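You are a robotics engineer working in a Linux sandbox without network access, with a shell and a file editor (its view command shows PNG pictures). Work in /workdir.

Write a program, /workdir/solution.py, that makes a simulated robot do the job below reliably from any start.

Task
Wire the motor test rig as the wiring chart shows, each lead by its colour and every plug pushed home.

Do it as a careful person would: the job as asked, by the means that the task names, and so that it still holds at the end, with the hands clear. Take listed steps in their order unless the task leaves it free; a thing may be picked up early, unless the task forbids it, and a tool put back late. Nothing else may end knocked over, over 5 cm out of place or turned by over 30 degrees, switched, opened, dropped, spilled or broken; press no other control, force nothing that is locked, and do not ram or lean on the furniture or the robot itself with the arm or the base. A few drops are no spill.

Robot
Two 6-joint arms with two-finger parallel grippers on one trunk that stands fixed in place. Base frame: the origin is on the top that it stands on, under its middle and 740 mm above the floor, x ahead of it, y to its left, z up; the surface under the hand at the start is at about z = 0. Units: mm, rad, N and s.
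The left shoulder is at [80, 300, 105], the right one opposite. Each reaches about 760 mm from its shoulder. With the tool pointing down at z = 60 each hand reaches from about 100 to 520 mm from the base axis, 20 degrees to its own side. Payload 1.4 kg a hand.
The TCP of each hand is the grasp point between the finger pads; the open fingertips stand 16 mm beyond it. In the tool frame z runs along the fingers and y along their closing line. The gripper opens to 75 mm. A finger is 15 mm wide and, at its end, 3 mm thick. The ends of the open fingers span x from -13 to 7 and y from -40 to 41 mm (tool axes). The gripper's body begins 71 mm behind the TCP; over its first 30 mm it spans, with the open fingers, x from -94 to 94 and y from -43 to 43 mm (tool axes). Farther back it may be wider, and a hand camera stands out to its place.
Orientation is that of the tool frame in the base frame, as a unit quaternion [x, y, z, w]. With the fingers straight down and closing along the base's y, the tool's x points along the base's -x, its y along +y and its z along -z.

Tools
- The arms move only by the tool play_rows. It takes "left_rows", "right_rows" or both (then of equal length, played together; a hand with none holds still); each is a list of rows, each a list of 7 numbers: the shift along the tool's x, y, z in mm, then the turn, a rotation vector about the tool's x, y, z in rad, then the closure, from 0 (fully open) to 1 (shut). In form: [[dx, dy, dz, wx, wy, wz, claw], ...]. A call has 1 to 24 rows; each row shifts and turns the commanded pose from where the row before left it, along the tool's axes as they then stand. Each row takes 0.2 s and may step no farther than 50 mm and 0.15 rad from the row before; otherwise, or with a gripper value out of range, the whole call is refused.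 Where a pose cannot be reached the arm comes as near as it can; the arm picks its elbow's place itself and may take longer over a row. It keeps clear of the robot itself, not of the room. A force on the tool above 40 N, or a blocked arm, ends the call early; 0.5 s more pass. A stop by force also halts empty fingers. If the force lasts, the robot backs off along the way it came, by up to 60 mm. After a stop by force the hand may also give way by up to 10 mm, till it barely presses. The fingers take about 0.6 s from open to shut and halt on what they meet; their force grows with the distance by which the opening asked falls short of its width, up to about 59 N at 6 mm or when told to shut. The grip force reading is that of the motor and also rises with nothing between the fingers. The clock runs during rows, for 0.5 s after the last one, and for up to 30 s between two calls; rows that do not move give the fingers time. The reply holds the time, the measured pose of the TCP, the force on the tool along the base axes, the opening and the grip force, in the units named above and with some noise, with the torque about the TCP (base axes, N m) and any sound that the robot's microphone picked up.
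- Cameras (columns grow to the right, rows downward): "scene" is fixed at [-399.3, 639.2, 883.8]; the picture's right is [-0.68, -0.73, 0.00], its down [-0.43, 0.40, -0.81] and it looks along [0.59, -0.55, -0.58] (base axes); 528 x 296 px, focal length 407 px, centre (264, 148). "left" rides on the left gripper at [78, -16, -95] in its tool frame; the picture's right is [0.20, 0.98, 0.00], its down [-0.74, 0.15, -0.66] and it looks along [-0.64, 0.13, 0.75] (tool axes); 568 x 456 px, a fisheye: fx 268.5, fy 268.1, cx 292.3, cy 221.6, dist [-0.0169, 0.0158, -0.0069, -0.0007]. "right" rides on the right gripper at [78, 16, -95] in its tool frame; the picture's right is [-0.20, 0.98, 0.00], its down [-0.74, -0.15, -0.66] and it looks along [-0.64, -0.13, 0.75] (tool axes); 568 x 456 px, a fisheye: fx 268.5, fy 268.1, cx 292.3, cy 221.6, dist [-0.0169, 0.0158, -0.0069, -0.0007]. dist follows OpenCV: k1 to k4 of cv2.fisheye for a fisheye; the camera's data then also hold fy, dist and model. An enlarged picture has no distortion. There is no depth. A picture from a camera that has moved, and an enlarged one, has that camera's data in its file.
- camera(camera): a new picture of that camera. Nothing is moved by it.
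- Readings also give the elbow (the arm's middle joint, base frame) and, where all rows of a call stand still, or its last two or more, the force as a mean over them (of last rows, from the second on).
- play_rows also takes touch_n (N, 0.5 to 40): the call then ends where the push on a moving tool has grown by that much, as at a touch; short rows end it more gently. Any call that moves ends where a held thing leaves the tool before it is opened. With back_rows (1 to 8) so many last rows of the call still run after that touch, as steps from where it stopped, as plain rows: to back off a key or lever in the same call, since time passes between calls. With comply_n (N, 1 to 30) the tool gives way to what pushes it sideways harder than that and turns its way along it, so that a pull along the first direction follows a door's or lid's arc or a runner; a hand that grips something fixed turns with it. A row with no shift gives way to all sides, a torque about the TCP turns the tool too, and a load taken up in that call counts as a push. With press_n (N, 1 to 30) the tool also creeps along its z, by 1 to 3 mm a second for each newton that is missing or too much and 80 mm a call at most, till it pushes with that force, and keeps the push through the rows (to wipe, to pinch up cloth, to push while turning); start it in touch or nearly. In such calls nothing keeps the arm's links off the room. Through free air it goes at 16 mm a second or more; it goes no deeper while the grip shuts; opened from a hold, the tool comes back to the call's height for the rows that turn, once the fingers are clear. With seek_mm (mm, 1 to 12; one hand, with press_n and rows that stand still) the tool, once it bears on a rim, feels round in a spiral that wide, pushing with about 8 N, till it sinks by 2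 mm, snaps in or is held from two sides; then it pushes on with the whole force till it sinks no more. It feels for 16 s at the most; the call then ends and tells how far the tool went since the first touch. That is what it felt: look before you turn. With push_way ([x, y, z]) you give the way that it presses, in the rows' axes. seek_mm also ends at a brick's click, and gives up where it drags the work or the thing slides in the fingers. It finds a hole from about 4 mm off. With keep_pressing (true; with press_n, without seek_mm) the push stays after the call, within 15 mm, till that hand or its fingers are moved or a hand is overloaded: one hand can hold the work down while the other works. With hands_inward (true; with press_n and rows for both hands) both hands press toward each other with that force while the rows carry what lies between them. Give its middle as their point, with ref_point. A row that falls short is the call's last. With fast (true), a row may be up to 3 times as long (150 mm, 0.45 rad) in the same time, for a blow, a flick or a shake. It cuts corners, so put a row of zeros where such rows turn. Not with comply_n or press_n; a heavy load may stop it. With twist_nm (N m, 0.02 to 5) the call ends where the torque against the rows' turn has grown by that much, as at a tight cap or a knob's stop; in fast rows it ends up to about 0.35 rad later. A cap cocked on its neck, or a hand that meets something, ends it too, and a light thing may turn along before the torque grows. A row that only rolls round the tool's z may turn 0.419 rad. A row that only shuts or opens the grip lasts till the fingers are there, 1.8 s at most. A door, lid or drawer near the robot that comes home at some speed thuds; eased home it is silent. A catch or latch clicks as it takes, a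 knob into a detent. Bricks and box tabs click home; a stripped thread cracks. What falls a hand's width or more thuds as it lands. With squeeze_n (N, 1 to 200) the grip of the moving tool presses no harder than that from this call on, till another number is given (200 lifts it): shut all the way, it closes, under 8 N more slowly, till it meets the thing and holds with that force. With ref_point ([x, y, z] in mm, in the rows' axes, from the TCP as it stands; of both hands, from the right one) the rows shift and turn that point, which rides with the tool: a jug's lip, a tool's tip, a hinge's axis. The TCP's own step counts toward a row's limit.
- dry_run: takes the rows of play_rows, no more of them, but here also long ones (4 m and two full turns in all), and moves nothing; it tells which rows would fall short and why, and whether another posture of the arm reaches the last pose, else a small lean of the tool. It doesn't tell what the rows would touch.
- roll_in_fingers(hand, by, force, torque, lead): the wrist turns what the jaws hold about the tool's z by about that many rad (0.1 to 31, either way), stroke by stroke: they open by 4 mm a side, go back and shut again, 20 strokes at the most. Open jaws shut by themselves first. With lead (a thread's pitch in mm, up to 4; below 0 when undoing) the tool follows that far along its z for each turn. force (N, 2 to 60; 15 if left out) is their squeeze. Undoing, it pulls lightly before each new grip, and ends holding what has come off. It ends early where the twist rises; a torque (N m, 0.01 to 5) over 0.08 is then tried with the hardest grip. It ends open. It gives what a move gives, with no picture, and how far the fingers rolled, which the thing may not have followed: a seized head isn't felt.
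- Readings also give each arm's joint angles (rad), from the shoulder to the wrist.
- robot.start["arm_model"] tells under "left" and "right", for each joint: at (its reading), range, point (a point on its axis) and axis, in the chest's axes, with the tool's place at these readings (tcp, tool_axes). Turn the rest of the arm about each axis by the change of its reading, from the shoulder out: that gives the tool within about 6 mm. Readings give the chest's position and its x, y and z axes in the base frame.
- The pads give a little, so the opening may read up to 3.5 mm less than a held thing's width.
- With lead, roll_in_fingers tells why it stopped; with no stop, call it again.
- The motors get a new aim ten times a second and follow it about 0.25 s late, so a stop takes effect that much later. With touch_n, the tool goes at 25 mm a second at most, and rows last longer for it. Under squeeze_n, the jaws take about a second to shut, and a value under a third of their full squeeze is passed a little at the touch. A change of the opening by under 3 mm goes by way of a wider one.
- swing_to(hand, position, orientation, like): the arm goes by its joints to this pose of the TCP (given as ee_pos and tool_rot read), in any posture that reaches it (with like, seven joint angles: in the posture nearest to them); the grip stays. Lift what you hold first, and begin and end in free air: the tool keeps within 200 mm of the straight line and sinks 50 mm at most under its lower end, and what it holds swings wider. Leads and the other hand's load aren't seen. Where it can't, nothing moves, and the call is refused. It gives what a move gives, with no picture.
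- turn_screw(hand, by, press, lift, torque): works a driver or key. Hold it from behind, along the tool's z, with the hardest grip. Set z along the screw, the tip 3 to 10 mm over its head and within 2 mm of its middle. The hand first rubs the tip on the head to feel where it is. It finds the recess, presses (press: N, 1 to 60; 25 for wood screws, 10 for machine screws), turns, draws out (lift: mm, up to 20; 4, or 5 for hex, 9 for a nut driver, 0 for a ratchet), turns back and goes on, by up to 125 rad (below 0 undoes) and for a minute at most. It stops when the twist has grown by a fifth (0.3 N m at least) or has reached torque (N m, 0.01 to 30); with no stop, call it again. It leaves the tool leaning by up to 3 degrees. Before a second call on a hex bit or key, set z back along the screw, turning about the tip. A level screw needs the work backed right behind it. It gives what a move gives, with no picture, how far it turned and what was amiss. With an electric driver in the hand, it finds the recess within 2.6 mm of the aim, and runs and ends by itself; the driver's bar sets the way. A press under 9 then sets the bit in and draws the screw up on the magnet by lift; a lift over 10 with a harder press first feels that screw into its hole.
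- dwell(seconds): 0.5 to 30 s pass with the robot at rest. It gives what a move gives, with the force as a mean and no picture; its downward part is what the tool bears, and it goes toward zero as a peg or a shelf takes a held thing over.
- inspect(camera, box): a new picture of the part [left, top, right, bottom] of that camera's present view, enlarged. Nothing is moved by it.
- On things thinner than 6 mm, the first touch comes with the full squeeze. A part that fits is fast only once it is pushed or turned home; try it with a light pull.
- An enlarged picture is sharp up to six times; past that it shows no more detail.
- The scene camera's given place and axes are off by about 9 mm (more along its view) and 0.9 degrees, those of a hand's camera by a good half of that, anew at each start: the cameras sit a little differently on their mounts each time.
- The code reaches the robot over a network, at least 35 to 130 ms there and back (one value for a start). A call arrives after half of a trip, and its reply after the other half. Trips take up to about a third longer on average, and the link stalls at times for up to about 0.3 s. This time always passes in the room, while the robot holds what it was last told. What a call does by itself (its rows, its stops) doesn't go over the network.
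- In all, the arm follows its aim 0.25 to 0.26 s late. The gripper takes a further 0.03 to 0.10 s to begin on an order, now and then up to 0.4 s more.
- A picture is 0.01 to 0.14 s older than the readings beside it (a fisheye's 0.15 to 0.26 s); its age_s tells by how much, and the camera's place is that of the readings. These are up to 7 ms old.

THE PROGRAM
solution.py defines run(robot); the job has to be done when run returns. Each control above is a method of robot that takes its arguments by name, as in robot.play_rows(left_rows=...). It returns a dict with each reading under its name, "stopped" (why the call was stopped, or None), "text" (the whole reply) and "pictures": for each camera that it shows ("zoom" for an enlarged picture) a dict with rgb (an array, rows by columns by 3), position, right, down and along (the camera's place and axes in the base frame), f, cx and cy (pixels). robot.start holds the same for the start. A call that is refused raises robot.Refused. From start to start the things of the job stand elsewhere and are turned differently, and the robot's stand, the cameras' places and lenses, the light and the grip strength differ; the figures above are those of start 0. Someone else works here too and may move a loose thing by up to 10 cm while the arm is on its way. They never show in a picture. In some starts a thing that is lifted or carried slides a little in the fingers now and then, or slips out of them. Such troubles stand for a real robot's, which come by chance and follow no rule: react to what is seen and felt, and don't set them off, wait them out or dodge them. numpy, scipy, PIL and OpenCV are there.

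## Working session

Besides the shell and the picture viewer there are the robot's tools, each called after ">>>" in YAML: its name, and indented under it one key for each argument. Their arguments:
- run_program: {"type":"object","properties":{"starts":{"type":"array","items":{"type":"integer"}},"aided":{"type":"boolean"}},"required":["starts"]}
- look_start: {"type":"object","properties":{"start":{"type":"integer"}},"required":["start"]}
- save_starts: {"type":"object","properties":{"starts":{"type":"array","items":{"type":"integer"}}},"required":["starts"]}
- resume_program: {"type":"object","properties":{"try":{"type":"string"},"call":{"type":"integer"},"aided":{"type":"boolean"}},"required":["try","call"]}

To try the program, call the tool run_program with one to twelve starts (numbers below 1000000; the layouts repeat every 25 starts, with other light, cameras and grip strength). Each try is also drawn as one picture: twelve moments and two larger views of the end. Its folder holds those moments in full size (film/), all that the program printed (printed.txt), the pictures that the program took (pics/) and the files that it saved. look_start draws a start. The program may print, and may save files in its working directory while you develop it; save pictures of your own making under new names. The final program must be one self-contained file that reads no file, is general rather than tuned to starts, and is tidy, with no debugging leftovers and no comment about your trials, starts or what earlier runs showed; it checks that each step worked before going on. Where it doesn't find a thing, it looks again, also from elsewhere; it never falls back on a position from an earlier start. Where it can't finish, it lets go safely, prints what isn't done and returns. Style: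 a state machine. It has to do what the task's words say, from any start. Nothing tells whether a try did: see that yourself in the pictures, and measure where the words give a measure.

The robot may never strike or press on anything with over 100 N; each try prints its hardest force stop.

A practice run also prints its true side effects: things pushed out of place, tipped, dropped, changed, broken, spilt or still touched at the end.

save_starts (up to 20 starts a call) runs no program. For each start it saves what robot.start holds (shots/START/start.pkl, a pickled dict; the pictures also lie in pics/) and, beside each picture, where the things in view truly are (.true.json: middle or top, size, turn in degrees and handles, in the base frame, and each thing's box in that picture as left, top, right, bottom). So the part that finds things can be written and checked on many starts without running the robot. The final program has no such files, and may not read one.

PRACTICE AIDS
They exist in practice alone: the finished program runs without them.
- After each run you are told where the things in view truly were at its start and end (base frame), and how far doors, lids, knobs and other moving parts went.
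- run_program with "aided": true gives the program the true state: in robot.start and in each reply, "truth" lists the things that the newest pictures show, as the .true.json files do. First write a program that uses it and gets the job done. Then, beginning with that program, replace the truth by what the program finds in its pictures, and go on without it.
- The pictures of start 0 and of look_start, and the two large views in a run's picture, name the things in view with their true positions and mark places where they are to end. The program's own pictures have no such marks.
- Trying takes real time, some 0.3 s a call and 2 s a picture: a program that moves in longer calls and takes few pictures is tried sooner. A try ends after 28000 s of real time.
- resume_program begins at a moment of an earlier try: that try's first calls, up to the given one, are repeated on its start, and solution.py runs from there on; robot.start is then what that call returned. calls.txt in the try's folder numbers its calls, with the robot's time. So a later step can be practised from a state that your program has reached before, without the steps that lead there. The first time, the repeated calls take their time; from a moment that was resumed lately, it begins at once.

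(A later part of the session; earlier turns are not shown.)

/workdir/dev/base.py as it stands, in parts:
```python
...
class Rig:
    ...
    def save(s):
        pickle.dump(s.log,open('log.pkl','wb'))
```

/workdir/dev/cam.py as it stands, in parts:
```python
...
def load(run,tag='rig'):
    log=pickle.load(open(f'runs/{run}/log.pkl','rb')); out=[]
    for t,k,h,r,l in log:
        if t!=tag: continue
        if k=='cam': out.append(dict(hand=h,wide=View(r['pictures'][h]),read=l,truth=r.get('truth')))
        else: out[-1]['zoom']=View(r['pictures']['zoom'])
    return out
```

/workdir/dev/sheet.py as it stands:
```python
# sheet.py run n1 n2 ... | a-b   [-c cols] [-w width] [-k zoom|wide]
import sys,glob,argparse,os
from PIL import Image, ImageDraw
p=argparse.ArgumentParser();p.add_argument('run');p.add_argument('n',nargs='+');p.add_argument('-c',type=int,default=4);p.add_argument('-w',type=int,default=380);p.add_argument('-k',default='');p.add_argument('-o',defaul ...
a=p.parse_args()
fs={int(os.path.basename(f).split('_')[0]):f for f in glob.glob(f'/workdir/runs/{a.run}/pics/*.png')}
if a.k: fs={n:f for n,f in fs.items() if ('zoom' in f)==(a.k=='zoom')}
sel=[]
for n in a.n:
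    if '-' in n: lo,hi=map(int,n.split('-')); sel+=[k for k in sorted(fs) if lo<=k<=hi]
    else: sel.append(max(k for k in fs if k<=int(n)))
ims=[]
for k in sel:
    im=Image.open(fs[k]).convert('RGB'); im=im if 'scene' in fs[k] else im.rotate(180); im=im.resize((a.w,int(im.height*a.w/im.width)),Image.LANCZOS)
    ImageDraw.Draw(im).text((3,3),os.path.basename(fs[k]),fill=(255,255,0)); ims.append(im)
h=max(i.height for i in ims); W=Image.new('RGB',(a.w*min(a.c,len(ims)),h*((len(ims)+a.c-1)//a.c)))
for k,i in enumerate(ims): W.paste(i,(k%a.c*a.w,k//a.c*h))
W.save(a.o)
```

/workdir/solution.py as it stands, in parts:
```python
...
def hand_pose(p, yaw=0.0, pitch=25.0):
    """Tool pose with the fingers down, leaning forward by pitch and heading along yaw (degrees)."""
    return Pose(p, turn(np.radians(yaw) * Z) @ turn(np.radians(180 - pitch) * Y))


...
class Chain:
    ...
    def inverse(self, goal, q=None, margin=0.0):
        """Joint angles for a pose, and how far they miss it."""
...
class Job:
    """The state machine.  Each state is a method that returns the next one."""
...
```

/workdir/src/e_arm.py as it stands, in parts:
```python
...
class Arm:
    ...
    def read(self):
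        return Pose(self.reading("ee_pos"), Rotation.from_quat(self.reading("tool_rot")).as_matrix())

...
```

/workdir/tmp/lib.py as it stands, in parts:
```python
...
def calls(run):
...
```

View /workdir/tmp/a.png

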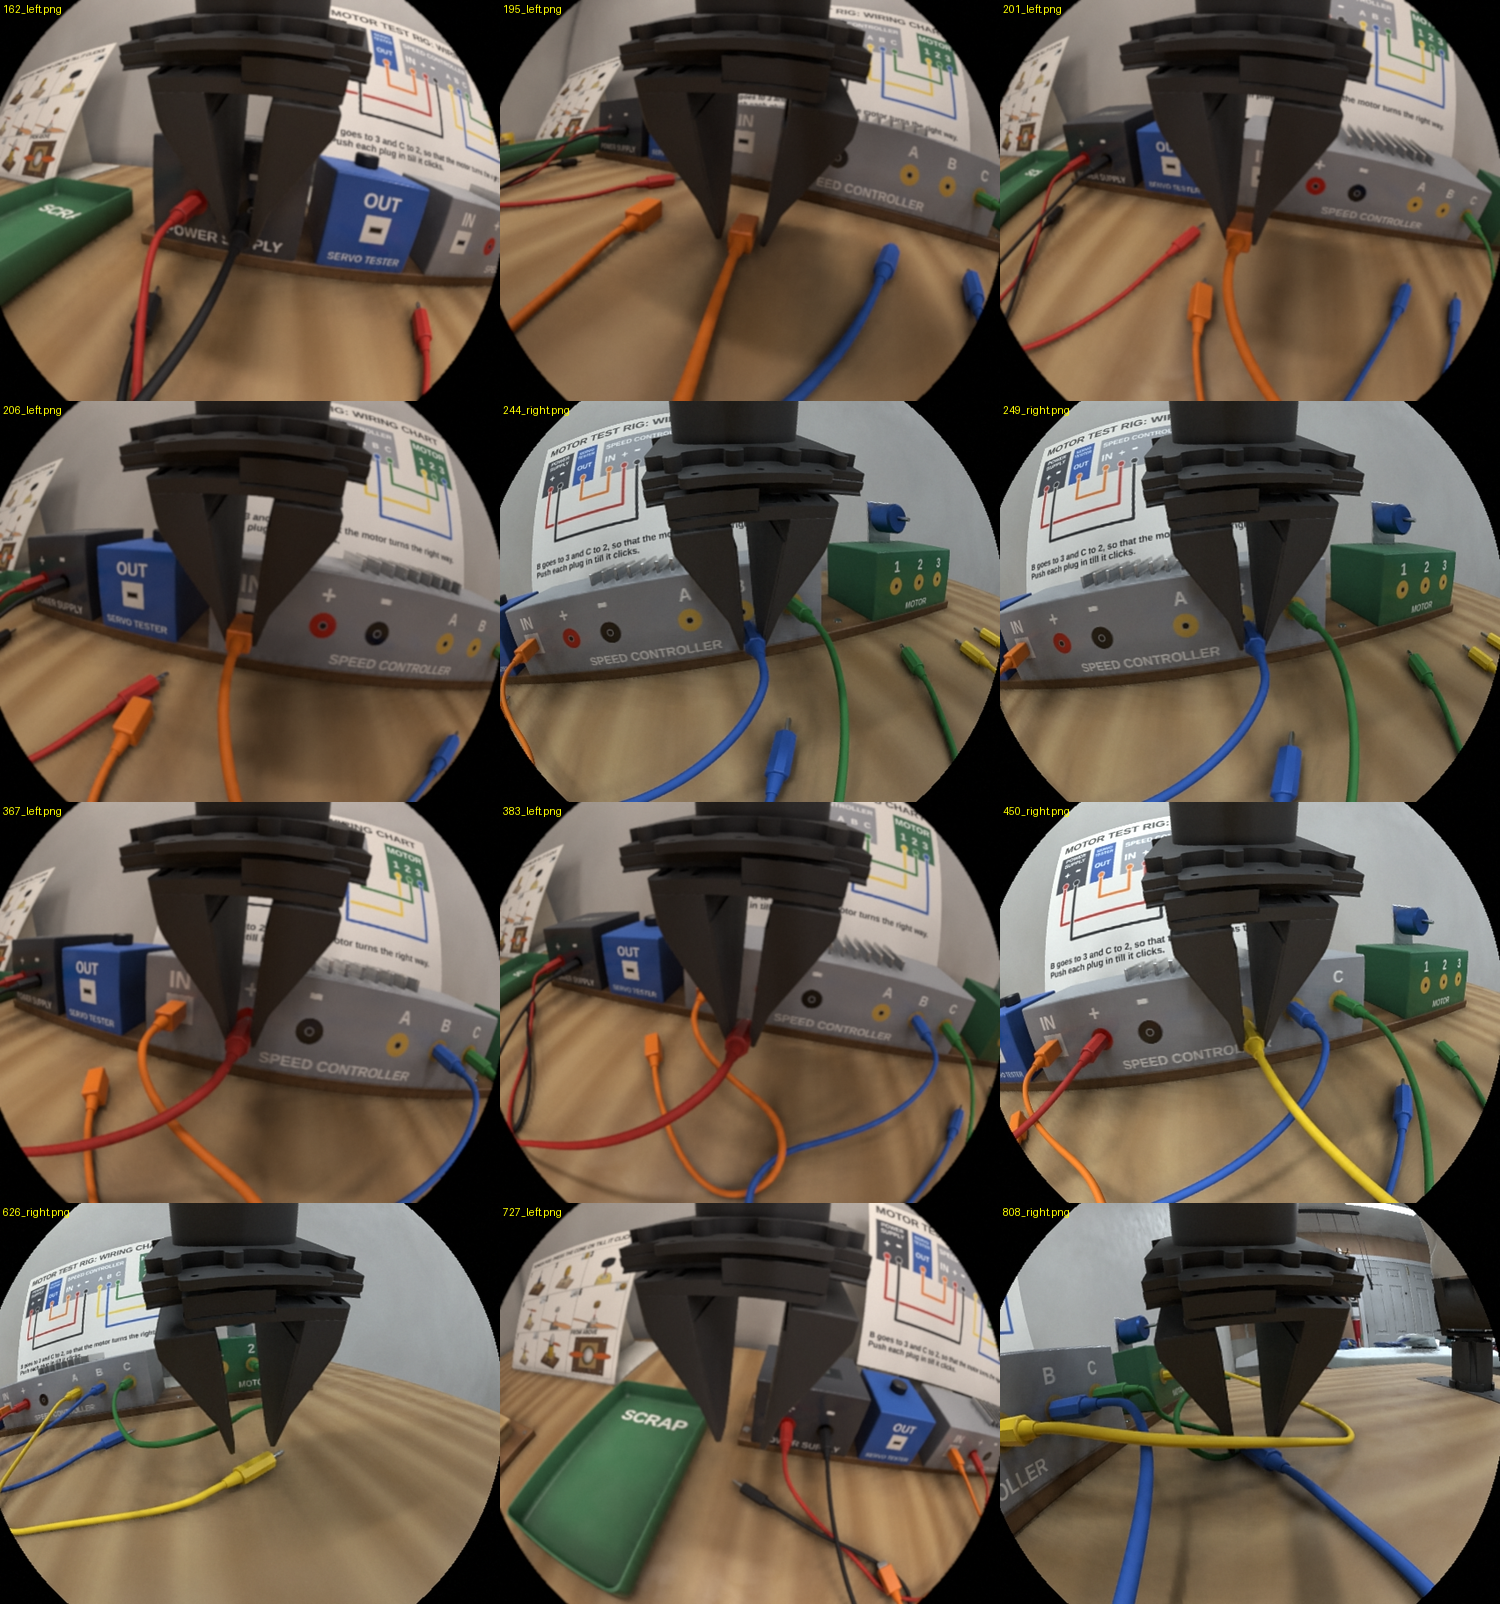

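```bash
cd /workdir && python3 - <<'E'
p='dev/sheet.py'; s=open(p).read()
a=s.index("fs={int"); b=s.index("if a.k:")
s=s[:a]+'''files=sorted((f for f in glob.glob(f'/workdir/runs/{a.run}/pics/*.png') if not os.path.basename(f).startswith('000')),key=lambda f:int(os.path.basename(f).split('_')[0]))
nums=[int(l.split()[0]) for l in open(f'/workdir/runs/{a.run}/calls.txt') if l.split()[-1] in('camera','inspect')]
fs=dict(zip(nums,files))
if a.n==['over']: a.n=[str(n) for n in sorted({int(l.split()[0]) for l in open(f'/workdir/runs/{a.run}/printed.txt') if ' over ' in l})][a.f:a.f+a.m]
'''+s[b:]
s=s.replace("a=p.parse_args()","p.add_argument('-f',type=int,default=0);p.add_argument('-m',type=int,default=16);p.add_argument('-t',type=float,default=0)\na=p.parse_args()")
s=s.replace("im=im.resize(","im=im.crop((0,int(a.t*im.height),im.width,im.height)) if 'zoom' not in fs[k] else im; im=im.resize(")
s=s.replace("os.path.basename(fs[k]),fill","f'{k} '+os.path.basename(fs[k]).split('_')[1][:-4],fill")
open(p,'w').write(s)
E
python3 dev/sheet.py 011_start0 over -f 5 -m 24 -c 4 -w 400 -t 0.3
```

```text
(no output)
```

View /workdir/tmp/a.png

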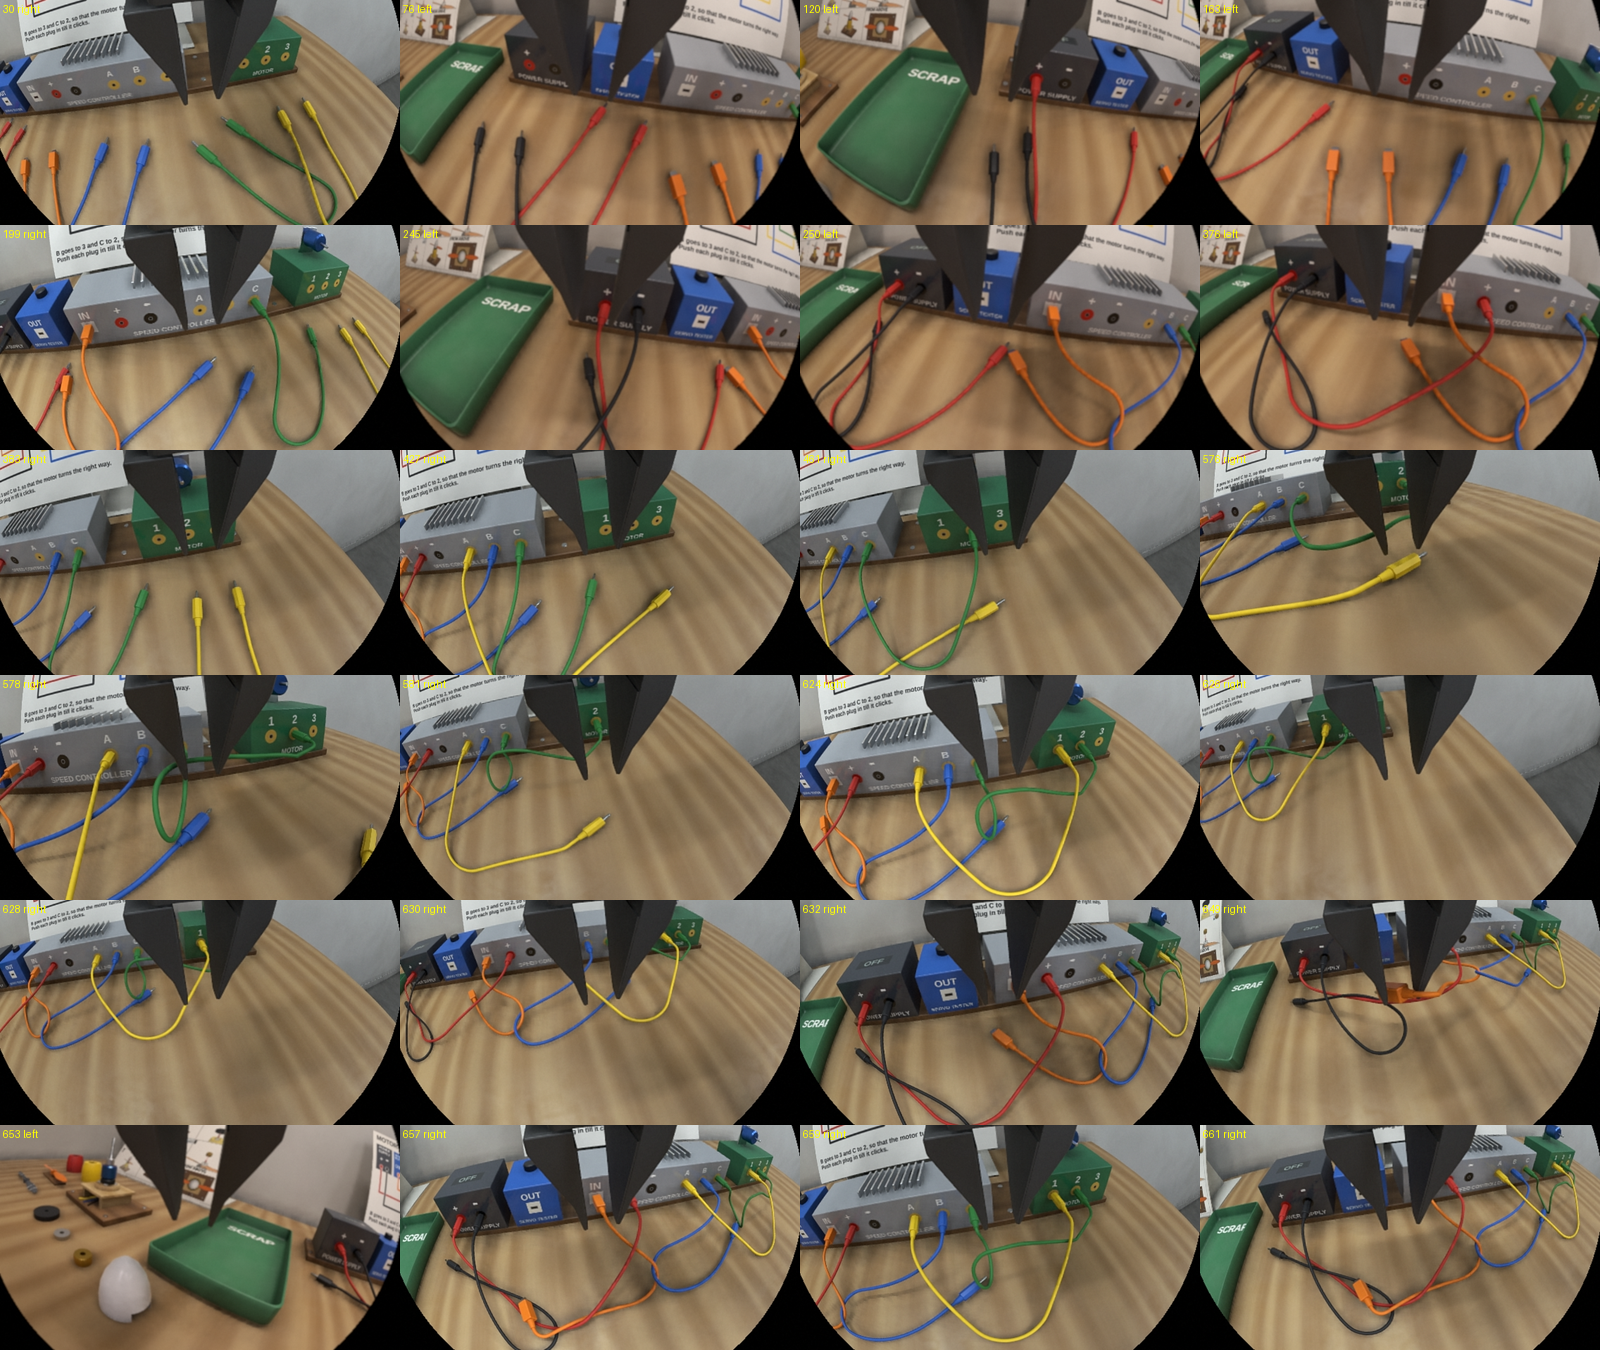

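```bash
cd /workdir && cat > dev/stops.py <<'E'
import sys; exec(open('/workdir/tmp/lib.py').read())
for run in sys.argv[1:]:
    st,C=calls(run); print(run)
    for i,(n,kw,r) in enumerate(C):
        if isinstance(r,str): print(i+1,'REFUSED',r[:150]); continue
        if n!='play_rows': continue
        h='left' if 'left_rows' in kw else 'right'
        heard=[l for l in r['text'].splitlines() if l.startswith('heard')]
        if r['stopped'] or heard: print(' ',i+1,h[0],len(kw[h+'_rows']),np.round(r[h+'_ee_pos']),np.round(r[h+'_contact_force']),heard,(r['stopped'] or '')[11:135])
E
python3 dev/stops.py 011_start0 011_start7 | cut -c1-200; python3 dev/sheet.py 011_start3 over -f 4 -m 24 -c 4 -w 400 -t 0.3
```

```text
011_start0
  62 r 4 [ 428. -206.   62.] [-10.  -0.  -5.] ['heard: snap'] 
  65 r 7 [ 424. -206.   60.] [ 2.  2. -1.] [] row 7 (right hand): the arm was blocked; the commanded pose is now the measured one
  108 l 4 [428. 248.  54.] [-17.   0.  -3.] ['heard: snap'] 
  111 l 7 [424. 249.  53.] [1. 0. 1.] [] row 7 (left hand): the arm was blocked (hand on something outside); the commanded pose is now the measured one
  151 l 4 [428. 209.  54.] [-11.   0.  -1.] ['heard: snap'] 
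  154 l 7 [425. 210.  53.] [-0. -1. -1.] [] row 7 (left hand): the arm was blocked (hand on something outside); the commanded pose is now the measured one
  185 l 4 [433.  34.  59.] [-10.  -0.  -2.] ['heard: snap'] 
  231 r 4 [ 428. -165.   62.] [-9. -1. -4.] ['heard: snap'] 
  363 l 4 [435. -13.  59.] [-7. -3.  3.] ['heard: snap'] 
  415 r 5 [ 424. -125.   61.] [-12.  -1.  -6.] ['heard: snap'] 
  448 r 6 [ 424. -365.   60.] [-9.  1.  1.] ['heard: snap'] 
  452 r 7 [ 421. -365.   60.] [ 0. -0.  1.] [] row 7 (right hand): the arm was blocked; the commanded pose is now the measured one
  486 r 7 [ 424. -324.   63.] [ 1. -0.  2.] [] row 7 (right hand): the arm was blocked (hand on something outside); the commanded pose is now the measured one
  514 r 7 [ 425. -325.   63.] [2. 0. 3.] [] row 7 (right hand): the arm was blocked (hand on something outside); the commanded pose is now the measured one
  543 r 7 [ 426. -324.   63.] [2. 0. 2.] [] row 7 (right hand): the arm was blocked (hand on something outside); the commanded pose is now the measured one
  565 r 7 [ 425. -324.   62.] [ 1. -0.  4.] [] row 7 (right hand): the arm was blocked (hand on something outside); the commanded pose is now the measured one
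  579 r 10 [ 391. -200.   20.] [-5.  1.  2.] [] row 10 (right hand): the force on the tool passed its limit at 56 N (the readings are from after the stop); the commanded po
  613 r 6 [ 430. -325.   62.] [-10.   0.  -2.] ['heard: snap'] 
  615 r 7 [ 425. -324.   60.] [ 0. -1. -1.] [] row 7 (right hand): the arm was blocked (hand on something outside); the commanded pose is now the measured one
  706 l 4 [428. -53.  60.] [-7. -4. -2.] ['heard: snap'] 
  756 r 16 [ 340. -405.   31.] [-1.  1.  1.] ['heard: pop'] 
  795 r 6 [ 427. -405.   62.] [-14.   4. -10.] ['heard: snap'] 
  797 r 7 [ 423. -405.   60.] [ 2. -2. -1.] [] row 7 (right hand): the arm was blocked; the commanded pose is now the measured one
011_start7
  55 r 4 [ 425. -428.   64.] [-8. -0. -3.] ['heard: snap'] 
  58 r 7 [ 423. -428.   63.] [ 2. -1.  1.] [] row 7 (right hand): the arm was blocked; the commanded pose is now the measured one
  99 r 4 [ 427. -306.   63.] [-9. -0.  2.] ['heard: snap'] 
  102 r 7 [ 423. -306.   62.] [ 2. -1.  1.] [] row 7 (right hand): the arm was blocked; the commanded pose is now the measured one
  143 r 4 [ 426. -267.   65.] [-7. -0. -3.] ['heard: snap'] 
  145 r 6 [ 423. -267.   63.] [ 3.  1. -1.] [] row 6 (right hand): the arm was blocked; the commanded pose is now the measured one
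  184 r 4 [ 424. -468.   62.] [-11.   2.  -1.] ['heard: snap'] 
  222 r 4 [ 427. -117.   64.] [-5.  5.  2.] ['heard: snap'] 
  617 r 4 [424.  23.  65.] [-13.  -4.  -2.] ['heard: snap'] 
  670 l 7 [422. 144.  62.] [ 1. -3. -0.] [] row 7 (left hand): the arm was blocked (hand on something outside); the commanded pose is now the measured one
  690 l 5 [429. 144.  63.] [-12.   1.  -7.] ['heard: snap'] 
  771 r 6 [ 427. -226.   64.] [-16.  -1.  -7.] ['heard: snap'] 
  773 r 7 [ 422. -226.   62.] [ 2.  2. -1.] [] row 7 (right hand): the arm was blocked; the commanded pose is now the measured one
  831 r 3 [385.  56.  23.] [-5. -5. 11.] [] row 3 (right hand): the force on the tool passed its limit at 41 N (the readings are from after the stop); the commanded pos
  891 r 4 [427. -68.  65.] [-6.  1.  2.] ['heard: snap'] 
  1079 r 5 [ 426. -509.   65.] [-8. -0. -6.] ['heard: snap'] 
```

View /workdir/tmp/a.png

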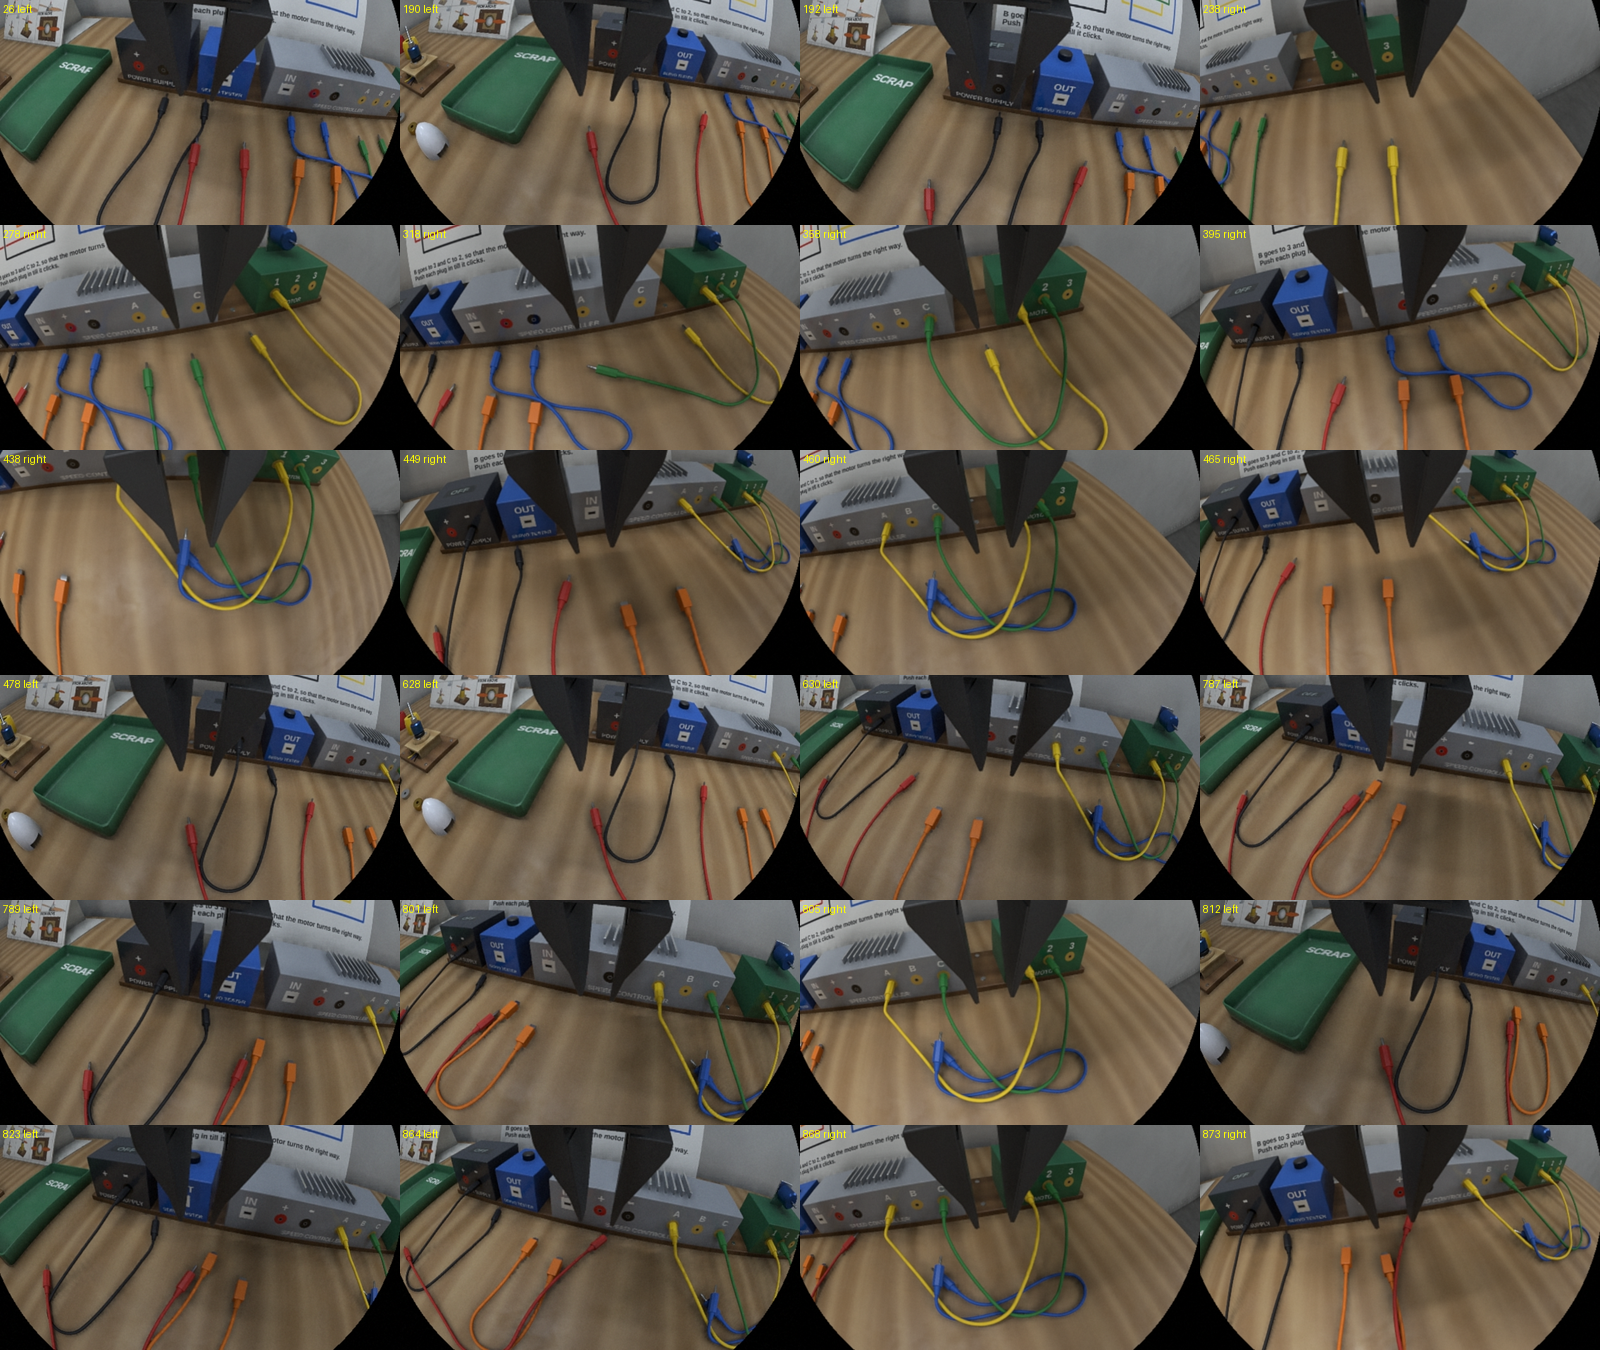

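```bash
cd /workdir && sed -n 1,3p runs/011_start3/printed.txt; sed -n 1,3p runs/011_start7/printed.txt; awk '$1>=28 && $1<=110' runs/011_start3/printed.txt | grep -v "pairs\| over " | cut -c1-150 | head -56; echo; awk '$1>=226 && $1<=300' runs/011_start7/printed.txt | grep -v "pairs\| over " | cut -c1-150 | head -40
```

```text
0 0s l STATE survey None 
6 7s l left [269, 15, 225] [469.77 230.85  -0.06] [ 1.47 -0.46 -2.7 ] 
13 17s l right [309, 224, 238] [439.09 246.26   0.  ] [-5.6  -2.15 -0.11] 
0 0s l STATE survey None 
6 7s l left [201, 106, 153] [439.03 141.15  -0.  ] [ 0.35  0.73 -3.45] 
13 17s l right [335, 264, 244] [439.74 144.7   -0.01] [-4.33 -5.42  4.39] 
29 45s l hover [ -84.2  -106.5     5.53] 2 0.97 69 105 [0.77 0.21 0.03] 
29 45s l way 10.6 True 0.30219364 
32 47s l low [-0.13  0.75  0.03] 0.98 58 68 err [-0.33 -0.74 -2.8 ] 
34 50s l shut err [ 0.42 -3.04 -1.89] 10.3 
34 50s l STATE carry supply + 
35 52s l STATE check_grip supply + 
37 52s l staged err [-2.41  1.82  1.04 -0.06  0.18 -0.28] 103 
37 52s l in hand [ 2.    0.77  2.64 -0.01 -0.55 -0.72] 0.71 15 
37 52s l STATE line_up supply + 
39 54s l miss [13.6  2.7  0.6] [ 0.26 -0.1   0.15] 77 
42 55s l miss [7.49 0.32 0.02] [0.08 0.28 0.16] 86 
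42 55s l STATE push supply + 
43 57s l push 2 short 11.1 [11.05 -0.07  0.6   0.06 -0.06  0.15] [-2.8, -0.4, -1.6] False 
44 58s l push 4 short 9.0 [ 8.94  0.02  0.91 -0.06 -0.31  0.11] [-5.0, 0.0, -1.4] False 
45 60s l push 6 short 6.6 [ 6.51  0.09  0.88  0.11 -0.31  0.28] [-5.4, 0.5, -3.0] False 
46 62s l push 8 short 2.5 [ 2.52  0.61  0.65  0.15 -0.07  0.18] [-6.5, 0.5, -4.7] False 
47 63s l push 10 short 0 [-0.44  0.37  0.65  0.04 -0.07  0.15] [-7.2, 0.3, -0.9] False 
48 65s l push 13 short 0 [-1.01  0.15  0.73  0.02  0.04  0.62] [-11.3, 0.3, 2.4] False 
49 66s l push 16 short 0 [-1.77  0.23 -0.22 -0.19 -0.08  0.92] [-19.3, 2.6, -2.0] False 
50 68s l push 20 short 0 [-2.36  0.9  -0.33 -0.25  0.03  1.13] [-23.4, 3.5, -1.3] False 
53 70s l pushed [ 7.13  0.04  1.06 -0.26 -2.23  1.68] [-7.58 -0.66 -1.96] [0.3, -0.2, 3.0] False STOP stopped in row 7 (left hand): the arm was blocke
54 72s l STATE check_grip supply + 
56 72s l staged err [-10.51  -1.78   1.95  -0.     2.55  -0.36] 91 
56 72s l in hand [ 0.7  -0.04  0.88 -0.03 -1.8   0.13] 0.86 18 
56 72s l STATE line_up supply + 
58 74s l miss [ 4.23  1.32 -3.89] [ 0.69  2.42 -0.63] 67 
61 75s l miss [ 5.55 -1.23  0.57] [-0.36  0.36 -0.11] 76 
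64 76s l miss [ 3.65 -0.28 -0.05] [-0.12 -0.14  0.07] 75 
64 76s l STATE push supply + 
65 78s l push 2 short 11.5 [11.5   0.34 -0.01  0.12  0.08  0.02] [-2.7, 0.0, -0.7] False 
66 80s l push 4 short 8.8 [ 8.85  0.3   0.4   0.02  0.32 -0.  ] [-4.8, 0.5, -3.0] False 
67 81s l push 6 short 5.7 [ 5.78  0.22  0.57 -0.01  0.54  0.11] [-7.3, 1.2, -4.5] False 
68 83s l push 8 short 1.1 [ 1.21  1.55  0.32 -0.    0.78  0.11] [-8.8, 1.9, -5.2] False 
69 84s l push 10 short 0.9 [ 0.86  0.27 -0.01 -0.22 -0.03  0.76] [-16.1, 2.2, 0.8] False 
70 86s l push 13 short 0.4 [ 0.47  0.13 -0.4  -0.2   0.1   0.64] [-9.6, 1.5, 4.2] False 
71 87s l push 16 short 0 [-0.74 -0.53 -0.93 -0.18  0.31  1.01] [-22.0, 2.7, -2.1] False 
72 89s l push 20 short 0 [-1.53 -0.55 -1.09 -0.17  0.57  1.01] [-19.2, 2.5, 1.2] False 
75 91s l pushed [ 9.87 -1.44 -0.42 -0.47 -1.55  1.74] [-10.17   0.82  -0.22] [-0.9, -0.2, 3.1] False STOP stopped in row 6 (left hand): the arm was bl
76 93s l STATE check_grip supply + 
78 93s l staged err [-11.39  -0.64   0.39   0.02   2.3   -0.9 ] 91 
78 93s l in hand [ 0.73 -0.56  0.39 -0.11 -0.43  1.12] 0.82 18 
78 93s l STATE line_up supply + 
80 95s l miss [ 4.99  1.82 -2.35] [ 0.29  2.03 -0.43] 79 
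83 96s l miss [ 5.8   0.53 -1.44] [-0.12  0.6   0.03] 95 
86 97s l miss [ 3.63 -0.55  0.69] [-0.09 -0.2  -0.1 ] 87 
89 98s l miss [ 4.19 -0.38  1.06] [ 0.26 -0.06  0.28] 91 
92 100s l miss [ 4.27 -1.54 -0.58] [ 0.17  0.08 -0.28] 89 
93 101s l STATE push supply + 
94 102s l push 2 short 11.2 [11.2  -0.61  1.16 -0.18 -0.02  0.1 ] [-3.1, 0.6, -0.9] False 
95 104s l push 4 short 8.0 [ 8.05 -0.93  1.44 -0.45  0.08 -0.21] [-0.9, -0.4, -2.0] False 
96 106s l push 6 short 4.1 [ 4.07 -0.66  1.31 -0.45  0.09 -0.21] [-6.3, 1.6, -3.6] False 
97 107s l push 8 short 0.9 [ 0.93 -1.96  1.01 -0.41  0.09  0.04] [-11.6, 1.6, -3.7] False 
98 109s l push 10 short 0.8 [ 0.76 -1.26  0.99 -0.55 -0.02  0.12] [-15.1, 2.8, -3.1] False 
99 110s l push 13 short 0.7 [ 0.68 -0.66  0.41 -0.57 -0.13  0.23] [-11.4, 0.9, 2.4] False 
100 112s l push 16 short 0 [-0.41 -1.04  0.33 -0.53  0.44  0.13] [-14.1, 0.6, 1.4] False 
101 114s l push 20 short 0 [-1.22 -1.59 -0.04 -0.51  0.31  0.02] [-24.9, 3.9, -3.1] False 

227 249s r pushed [-8.5   1.82 -2.05  0.94  1.43  0.72] [ 8.8  -2.31  2.63] [-24.9, -4.8, -3.5] True 
227 249s r STATE release controller + 
232 256s r seated [ 2.58  0.04  0.18  2.37 -0.19 -0.19] 0.68 59 169 
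232 256s r STATE choose controller + 
232 256s r tester OUT [(np.float64(0.3), 'left'), (np.float64(0.0), 'right')] 
232 256s r STATE find tester OUT 
234 259s r STATE grasp tester OUT 
237 262s r hover [ -96.84 -237.63    6.01] 24 1.0 73 132 [1.11 0.68 0.01] 
237 262s r way 0.0 True 0.0 
240 265s r low [-0.1  -0.31  0.01] 0.62 40 105 err [ 0.08  0.67 -0.86] 
242 268s r shut err [-0.05  0.27 -0.96] 10.8 
242 268s r STATE carry tester OUT 
243 270s r STATE check_grip tester OUT 
245 270s r staged err [-6.16  0.45 -0.02  0.06  0.07 -0.14] 160 
245 270s r in hand [ 0.52 -0.    0.46  0.06  0.6  -0.1 ] 0.53 10 
245 270s r in hand [ 0.66 -0.01  1.29  0.05 -1.67  0.05] 0.48 10 
245 270s r STATE set_down tester OUT 
248 275s r STATE let_go tester OUT 
251 278s r STATE choose tester OUT 
251 278s r controller IN [(np.float64(3.4), 'left'), (np.float64(0.0), 'right')] 
251 278s r STATE find controller IN 
253 283s r STATE grasp controller IN 
256 287s r hover [ -91.33 -312.22    6.  ] -17 0.77 55 88 [1.26 0.53 0.01] 
256 287s r way 0.3 True 0.009642315 
259 289s r low [-1.86 -0.2   0.  ] 0.73 47 54 err [-4.18  1.58 -2.18] 
261 292s r shut err [-1.76  2.03 -0.94] 11.0 
261 292s r STATE carry controller IN 
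262 295s r STATE check_grip controller IN 
264 295s r staged err [2.02 2.98 3.96 0.88 0.12 0.19] 129 
264 295s r in hand [-0.31  0.01  0.34  0.17 -1.66 -0.01] 0.65 17 
264 295s r STATE line_up controller IN 
266 296s r miss [18.83 -0.34  3.2 ] [-0.13 -0.47 -0.33] 128 
269 298s r miss [ 6.74 -1.91  0.35] [-0.28  0.24 -0.04] 138 
272 299s r miss [ 4.53 -0.14 -0.63] [0.17 0.04 0.02] 127 
275 301s r miss [ 4.42  0.24 -0.03] [0.16 0.03 0.01] 125 
275 301s r STATE push controller IN 
276 303s r push 2 short 3.5 [ 3.56 -0.18 -0.66 -0.15  0.12  0.17] [-3.6, -1.7, -0.5] False 
277 304s r push 4 short 1.7 [ 1.6   1.    0.06 -0.   -0.47 -0.01] [-7.0, -1.7, -2.4] False 
278 306s r push 6 short 0.3 [ 0.21  1.09  0.14  0.24 -0.58 -0.06] [-7.8, -2.2, -0.2] False 
279 307s r push 8 short 0 [-1.11  1.16 -0.46 -0.01 -0.   -0.02] [-2.1, 4.3, 1.6] False 
```

```bash
cd /workdir && python3 dev/sheet.py 011_start3 29 32 37 42 52 53 56 75 -c 4 -w 380 && cp tmp/a.png tmp/b.png && python3 dev/sheet.py 011_start0 255 256 261 287 464 472 487 488 -c 4 -w 380 && python3 -c "
from PIL import Image
a,b=Image.open('tmp/b.png'),Image.open('tmp/a.png'); W=Image.new('RGB',(a.width,a.height+b.height)); W.paste(a,(0,0)); W.paste(b,(0,a.height)); W.save('tmp/a.png')"; awk '$1>=253 && $1<=290' runs/011_start0/printed.txt | grep  "way\|push\|shut" | cut -c1-150;  awk '$1>=464 && $1<=490' runs/011_start0/printed.txt | grep  "way\|push\|shut" | cut -c1-150
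```

```text
253 298s l way 0.6 True 0.018604707 
258 303s l shut err [-5.05  2.33 -0.34] 9.9 
276 316s l STATE push controller + 
277 317s l push 2 short 11.4 [11.39 -0.66 -0.43 -0.01 -0.1  -0.11] [-4.1, 3.8, -1.2] False 
278 318s l push 4 short 8.8 [ 8.88 -0.24  0.3   0.04  0.15 -0.33] [-1.6, -0.4, -2.3] False 
279 320s l push 6 short 4.8 [ 4.82  0.08  0.28  0.14  0.16 -0.29] [-6.1, 3.1, -3.8] False 
280 321s l push 8 short 1.6 [ 1.66 -0.67  0.36 -0.22  0.17 -0.28] [-9.8, 3.5, -2.6] False 
281 323s l push 10 short 0.2 [ 0.23 -0.81  0.09 -0.14  0.04 -0.13] [-13.2, 3.1, -3.3] False 
282 324s l push 13 short 0 [-1.88 -0.94 -0.09 -0.01  0.18 -0.21] [-12.3, 1.3, -1.8] False 
283 326s l push 16 short 0 [-2.87 -0.84 -0.34 -0.31  0.64 -0.43] [-12.3, -1.2, -1.0] False 
284 328s l push 20 short 0 [-3.77 -1.38 -0.36 -0.32  0.75 -0.43] [-18.1, -0.3, -3.0] False 
287 330s l pushed [ 0.92 -0.08  1.02 -1.06  1.24  0.49] [-0.66  0.16 -0.64] [-19.8, -1.4, 0.2] False 
464 524s r way 0.0 True 0.0 
469 530s r shut err [-8.68 -0.39 -2.65] 9.9 
477 537s r STATE push motor 1 
478 539s r push 2 short 10.9 [10.92  0.28  0.16 -0.1  -0.04 -0.2 ] [-2.2, 0.2, -1.4] False 
479 540s r push 4 short 7.5 [ 7.54 -0.08 -0.23 -0.09  0.17 -0.2 ] [-1.3, -0.4, -1.7] False 
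480 542s r push 6 short 3.5 [ 3.64  0.26 -0.6  -0.34  0.41 -0.14] [-5.5, 0.8, -3.7] False 
481 544s r push 8 short 0.1 [ 0.16 -0.03 -0.54 -0.23  0.19 -0.11] [-4.0, -0.1, -0.3] False 
482 545s r push 10 short 0 [-1.15 -0.33 -1.02 -0.29  0.19  0.11] [-11.7, 0.8, -2.8] False 
483 547s r push 13 short 0 [-2.8  -0.23 -1.22 -0.14  0.53  0.03] [-14.3, 0.6, -2.8] False 
484 549s r push 16 short 0 [-3.5   0.77 -1.42 -0.19  1.1   0.26] [-19.4, 1.3, -2.2] False 
485 551s r push 20 short 0 [-4.43 -0.14 -2.01 -0.27  1.21  0.12] [-18.4, 1.1, -0.4] False 
488 552s r pushed [ 3.38  0.44  0.16 -0.02 -0.61  0.27] [-3.55 -0.52 -0.35] [0.6, -0.5, 2.3] False STOP stopped in row 7 (right hand): the arm was blo
```

View /workdir/tmp/a.png

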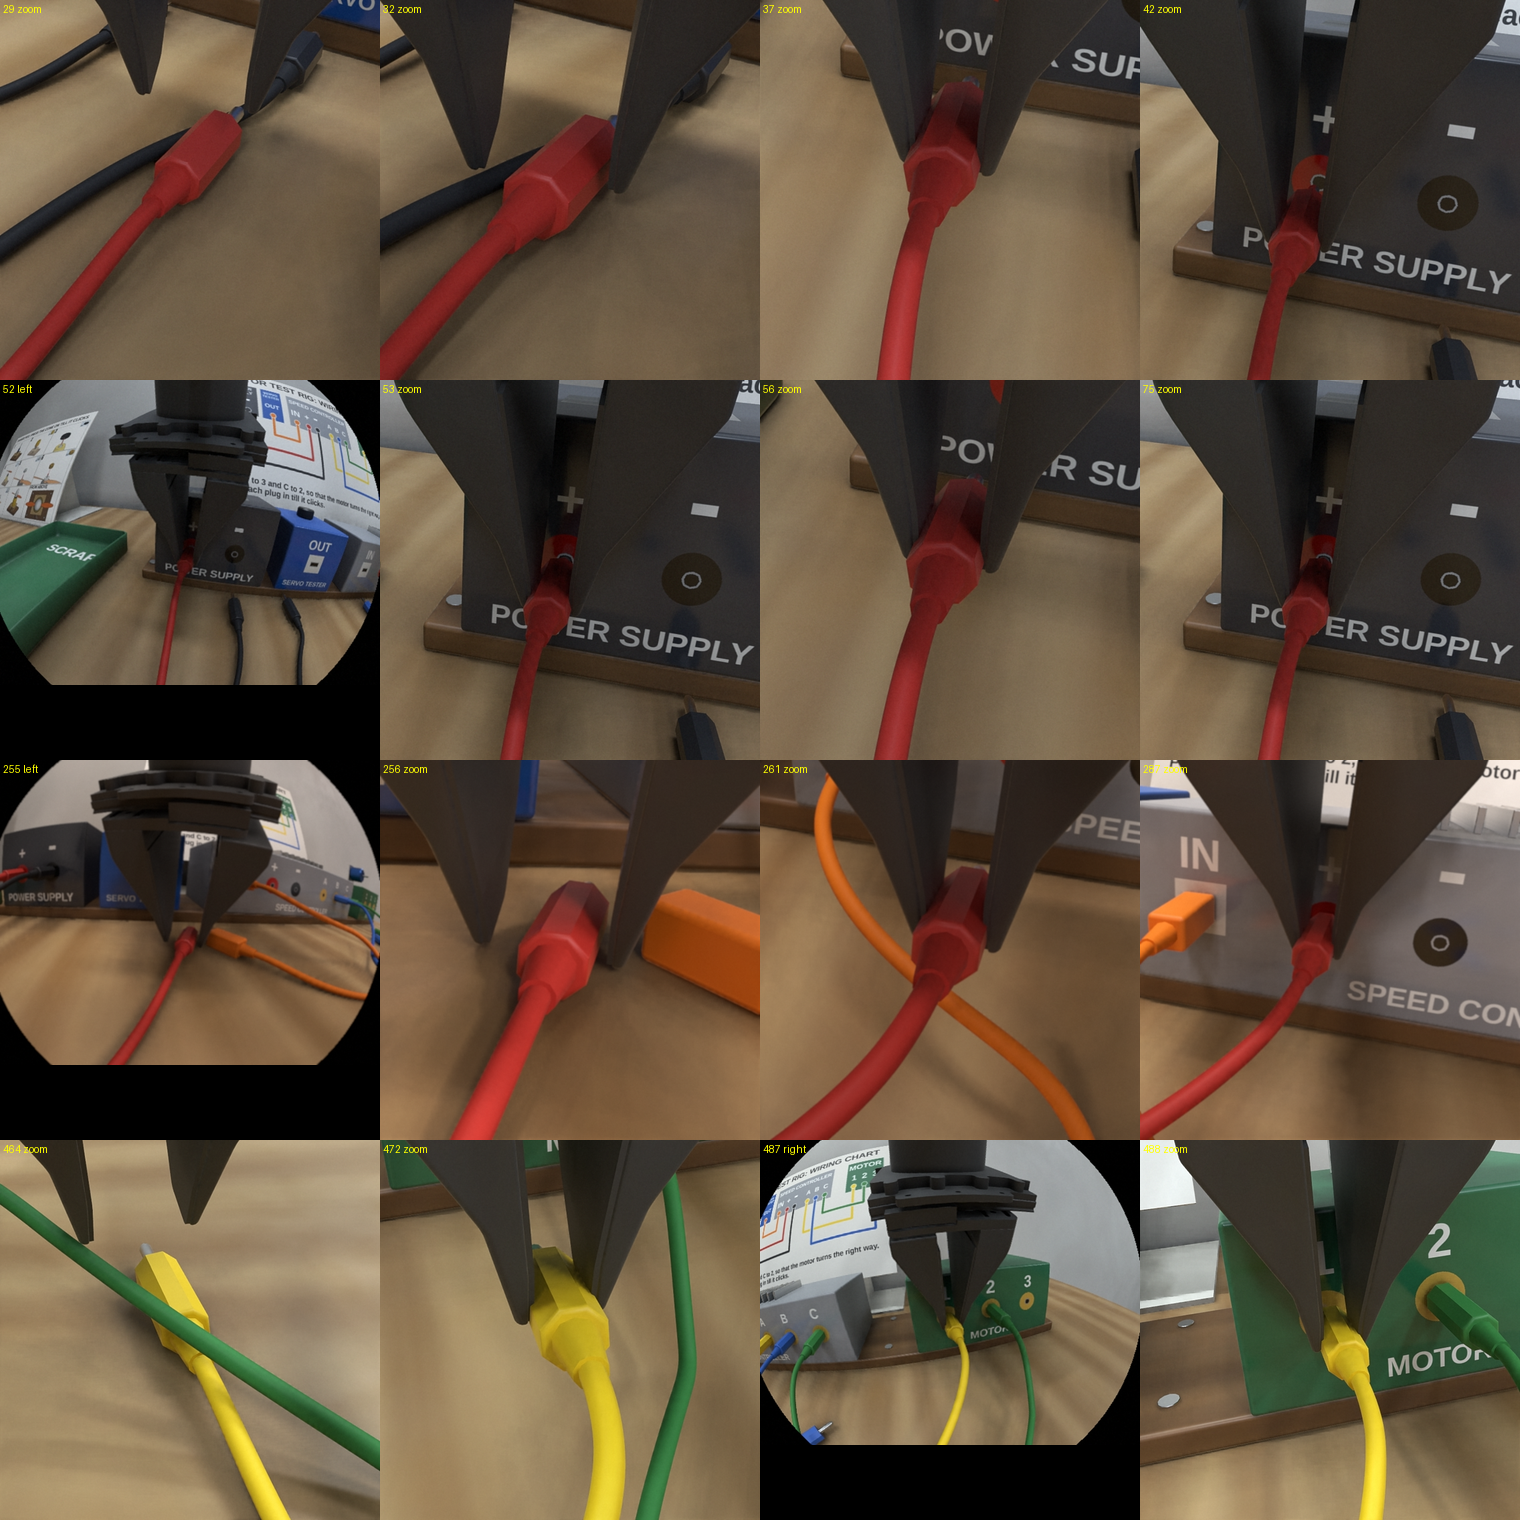

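```bash
cd /workdir && python3 - <<'E'
import pickle,time
exec(open('/workdir/solution.py').read())
class R: pass
r=R(); r.start=pickle.load(open('/workdir/shots/0/start.pkl','rb'))
j=Job(r); a=j.arms[1]; ch=a.model.chain
for yaw,pitch,x,z in ((90,10,270,150),(-90,10,270,150),(60,12,250,150),(-60,12,250,150),(0,12,180,150),(0,15,180,170),(90,0,300,130),(-90,0,300,130)):
    print(yaw,pitch,x,z,[ (y,int(ch.inverse(hand_pose((x,y,z),yaw,pitch),margin=.04)[1])) for y in range(-550,200,75)])
E
```

```text
90 10 270 150 [(-550, 80), (-475, 42), (-400, 5), (-325, 0), (-250, 0), (-175, 0), (-100, 0), (-25, 0), (50, 0), (125, 89)]
-90 10 270 150 [(-550, 0), (-475, 0), (-400, 0), (-325, 0), (-250, 0), (-175, 10), (-100, 56), (-25, 92), (50, 135), (125, 223)]
60 12 250 150 [(-550, 10), (-475, 0), (-400, 0), (-325, 0), (-250, 0), (-175, 0), (-100, 0), (-25, 0), (50, 0), (125, 68)]
-60 12 250 150 [(-550, 0), (-475, 0), (-400, 0), (-325, 0), (-250, 0), (-175, 0), (-100, 0), (-25, 20), (50, 70), (125, 140)]
0 12 180 150 [(-550, 0), (-475, 0), (-400, 0), (-325, 0), (-250, 0), (-175, 0), (-100, 0), (-25, 0), (50, 0), (125, 101)]
0 15 180 170 [(-550, 0), (-475, 0), (-400, 0), (-325, 0), (-250, 0), (-175, 0), (-100, 0), (-25, 0), (50, 4), (125, 151)]
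90 0 300 130 [(-550, 52), (-475, 10), (-400, 0), (-325, 0), (-250, 0), (-175, 0), (-100, 0), (-25, 0), (50, 114), (125, 76)]
-90 0 300 130 [(-550, 0), (-475, 0), (-400, 0), (-325, 0), (-250, 0), (-175, 0), (-100, 25), (-25, 63), (50, 91), (125, 119)]
```

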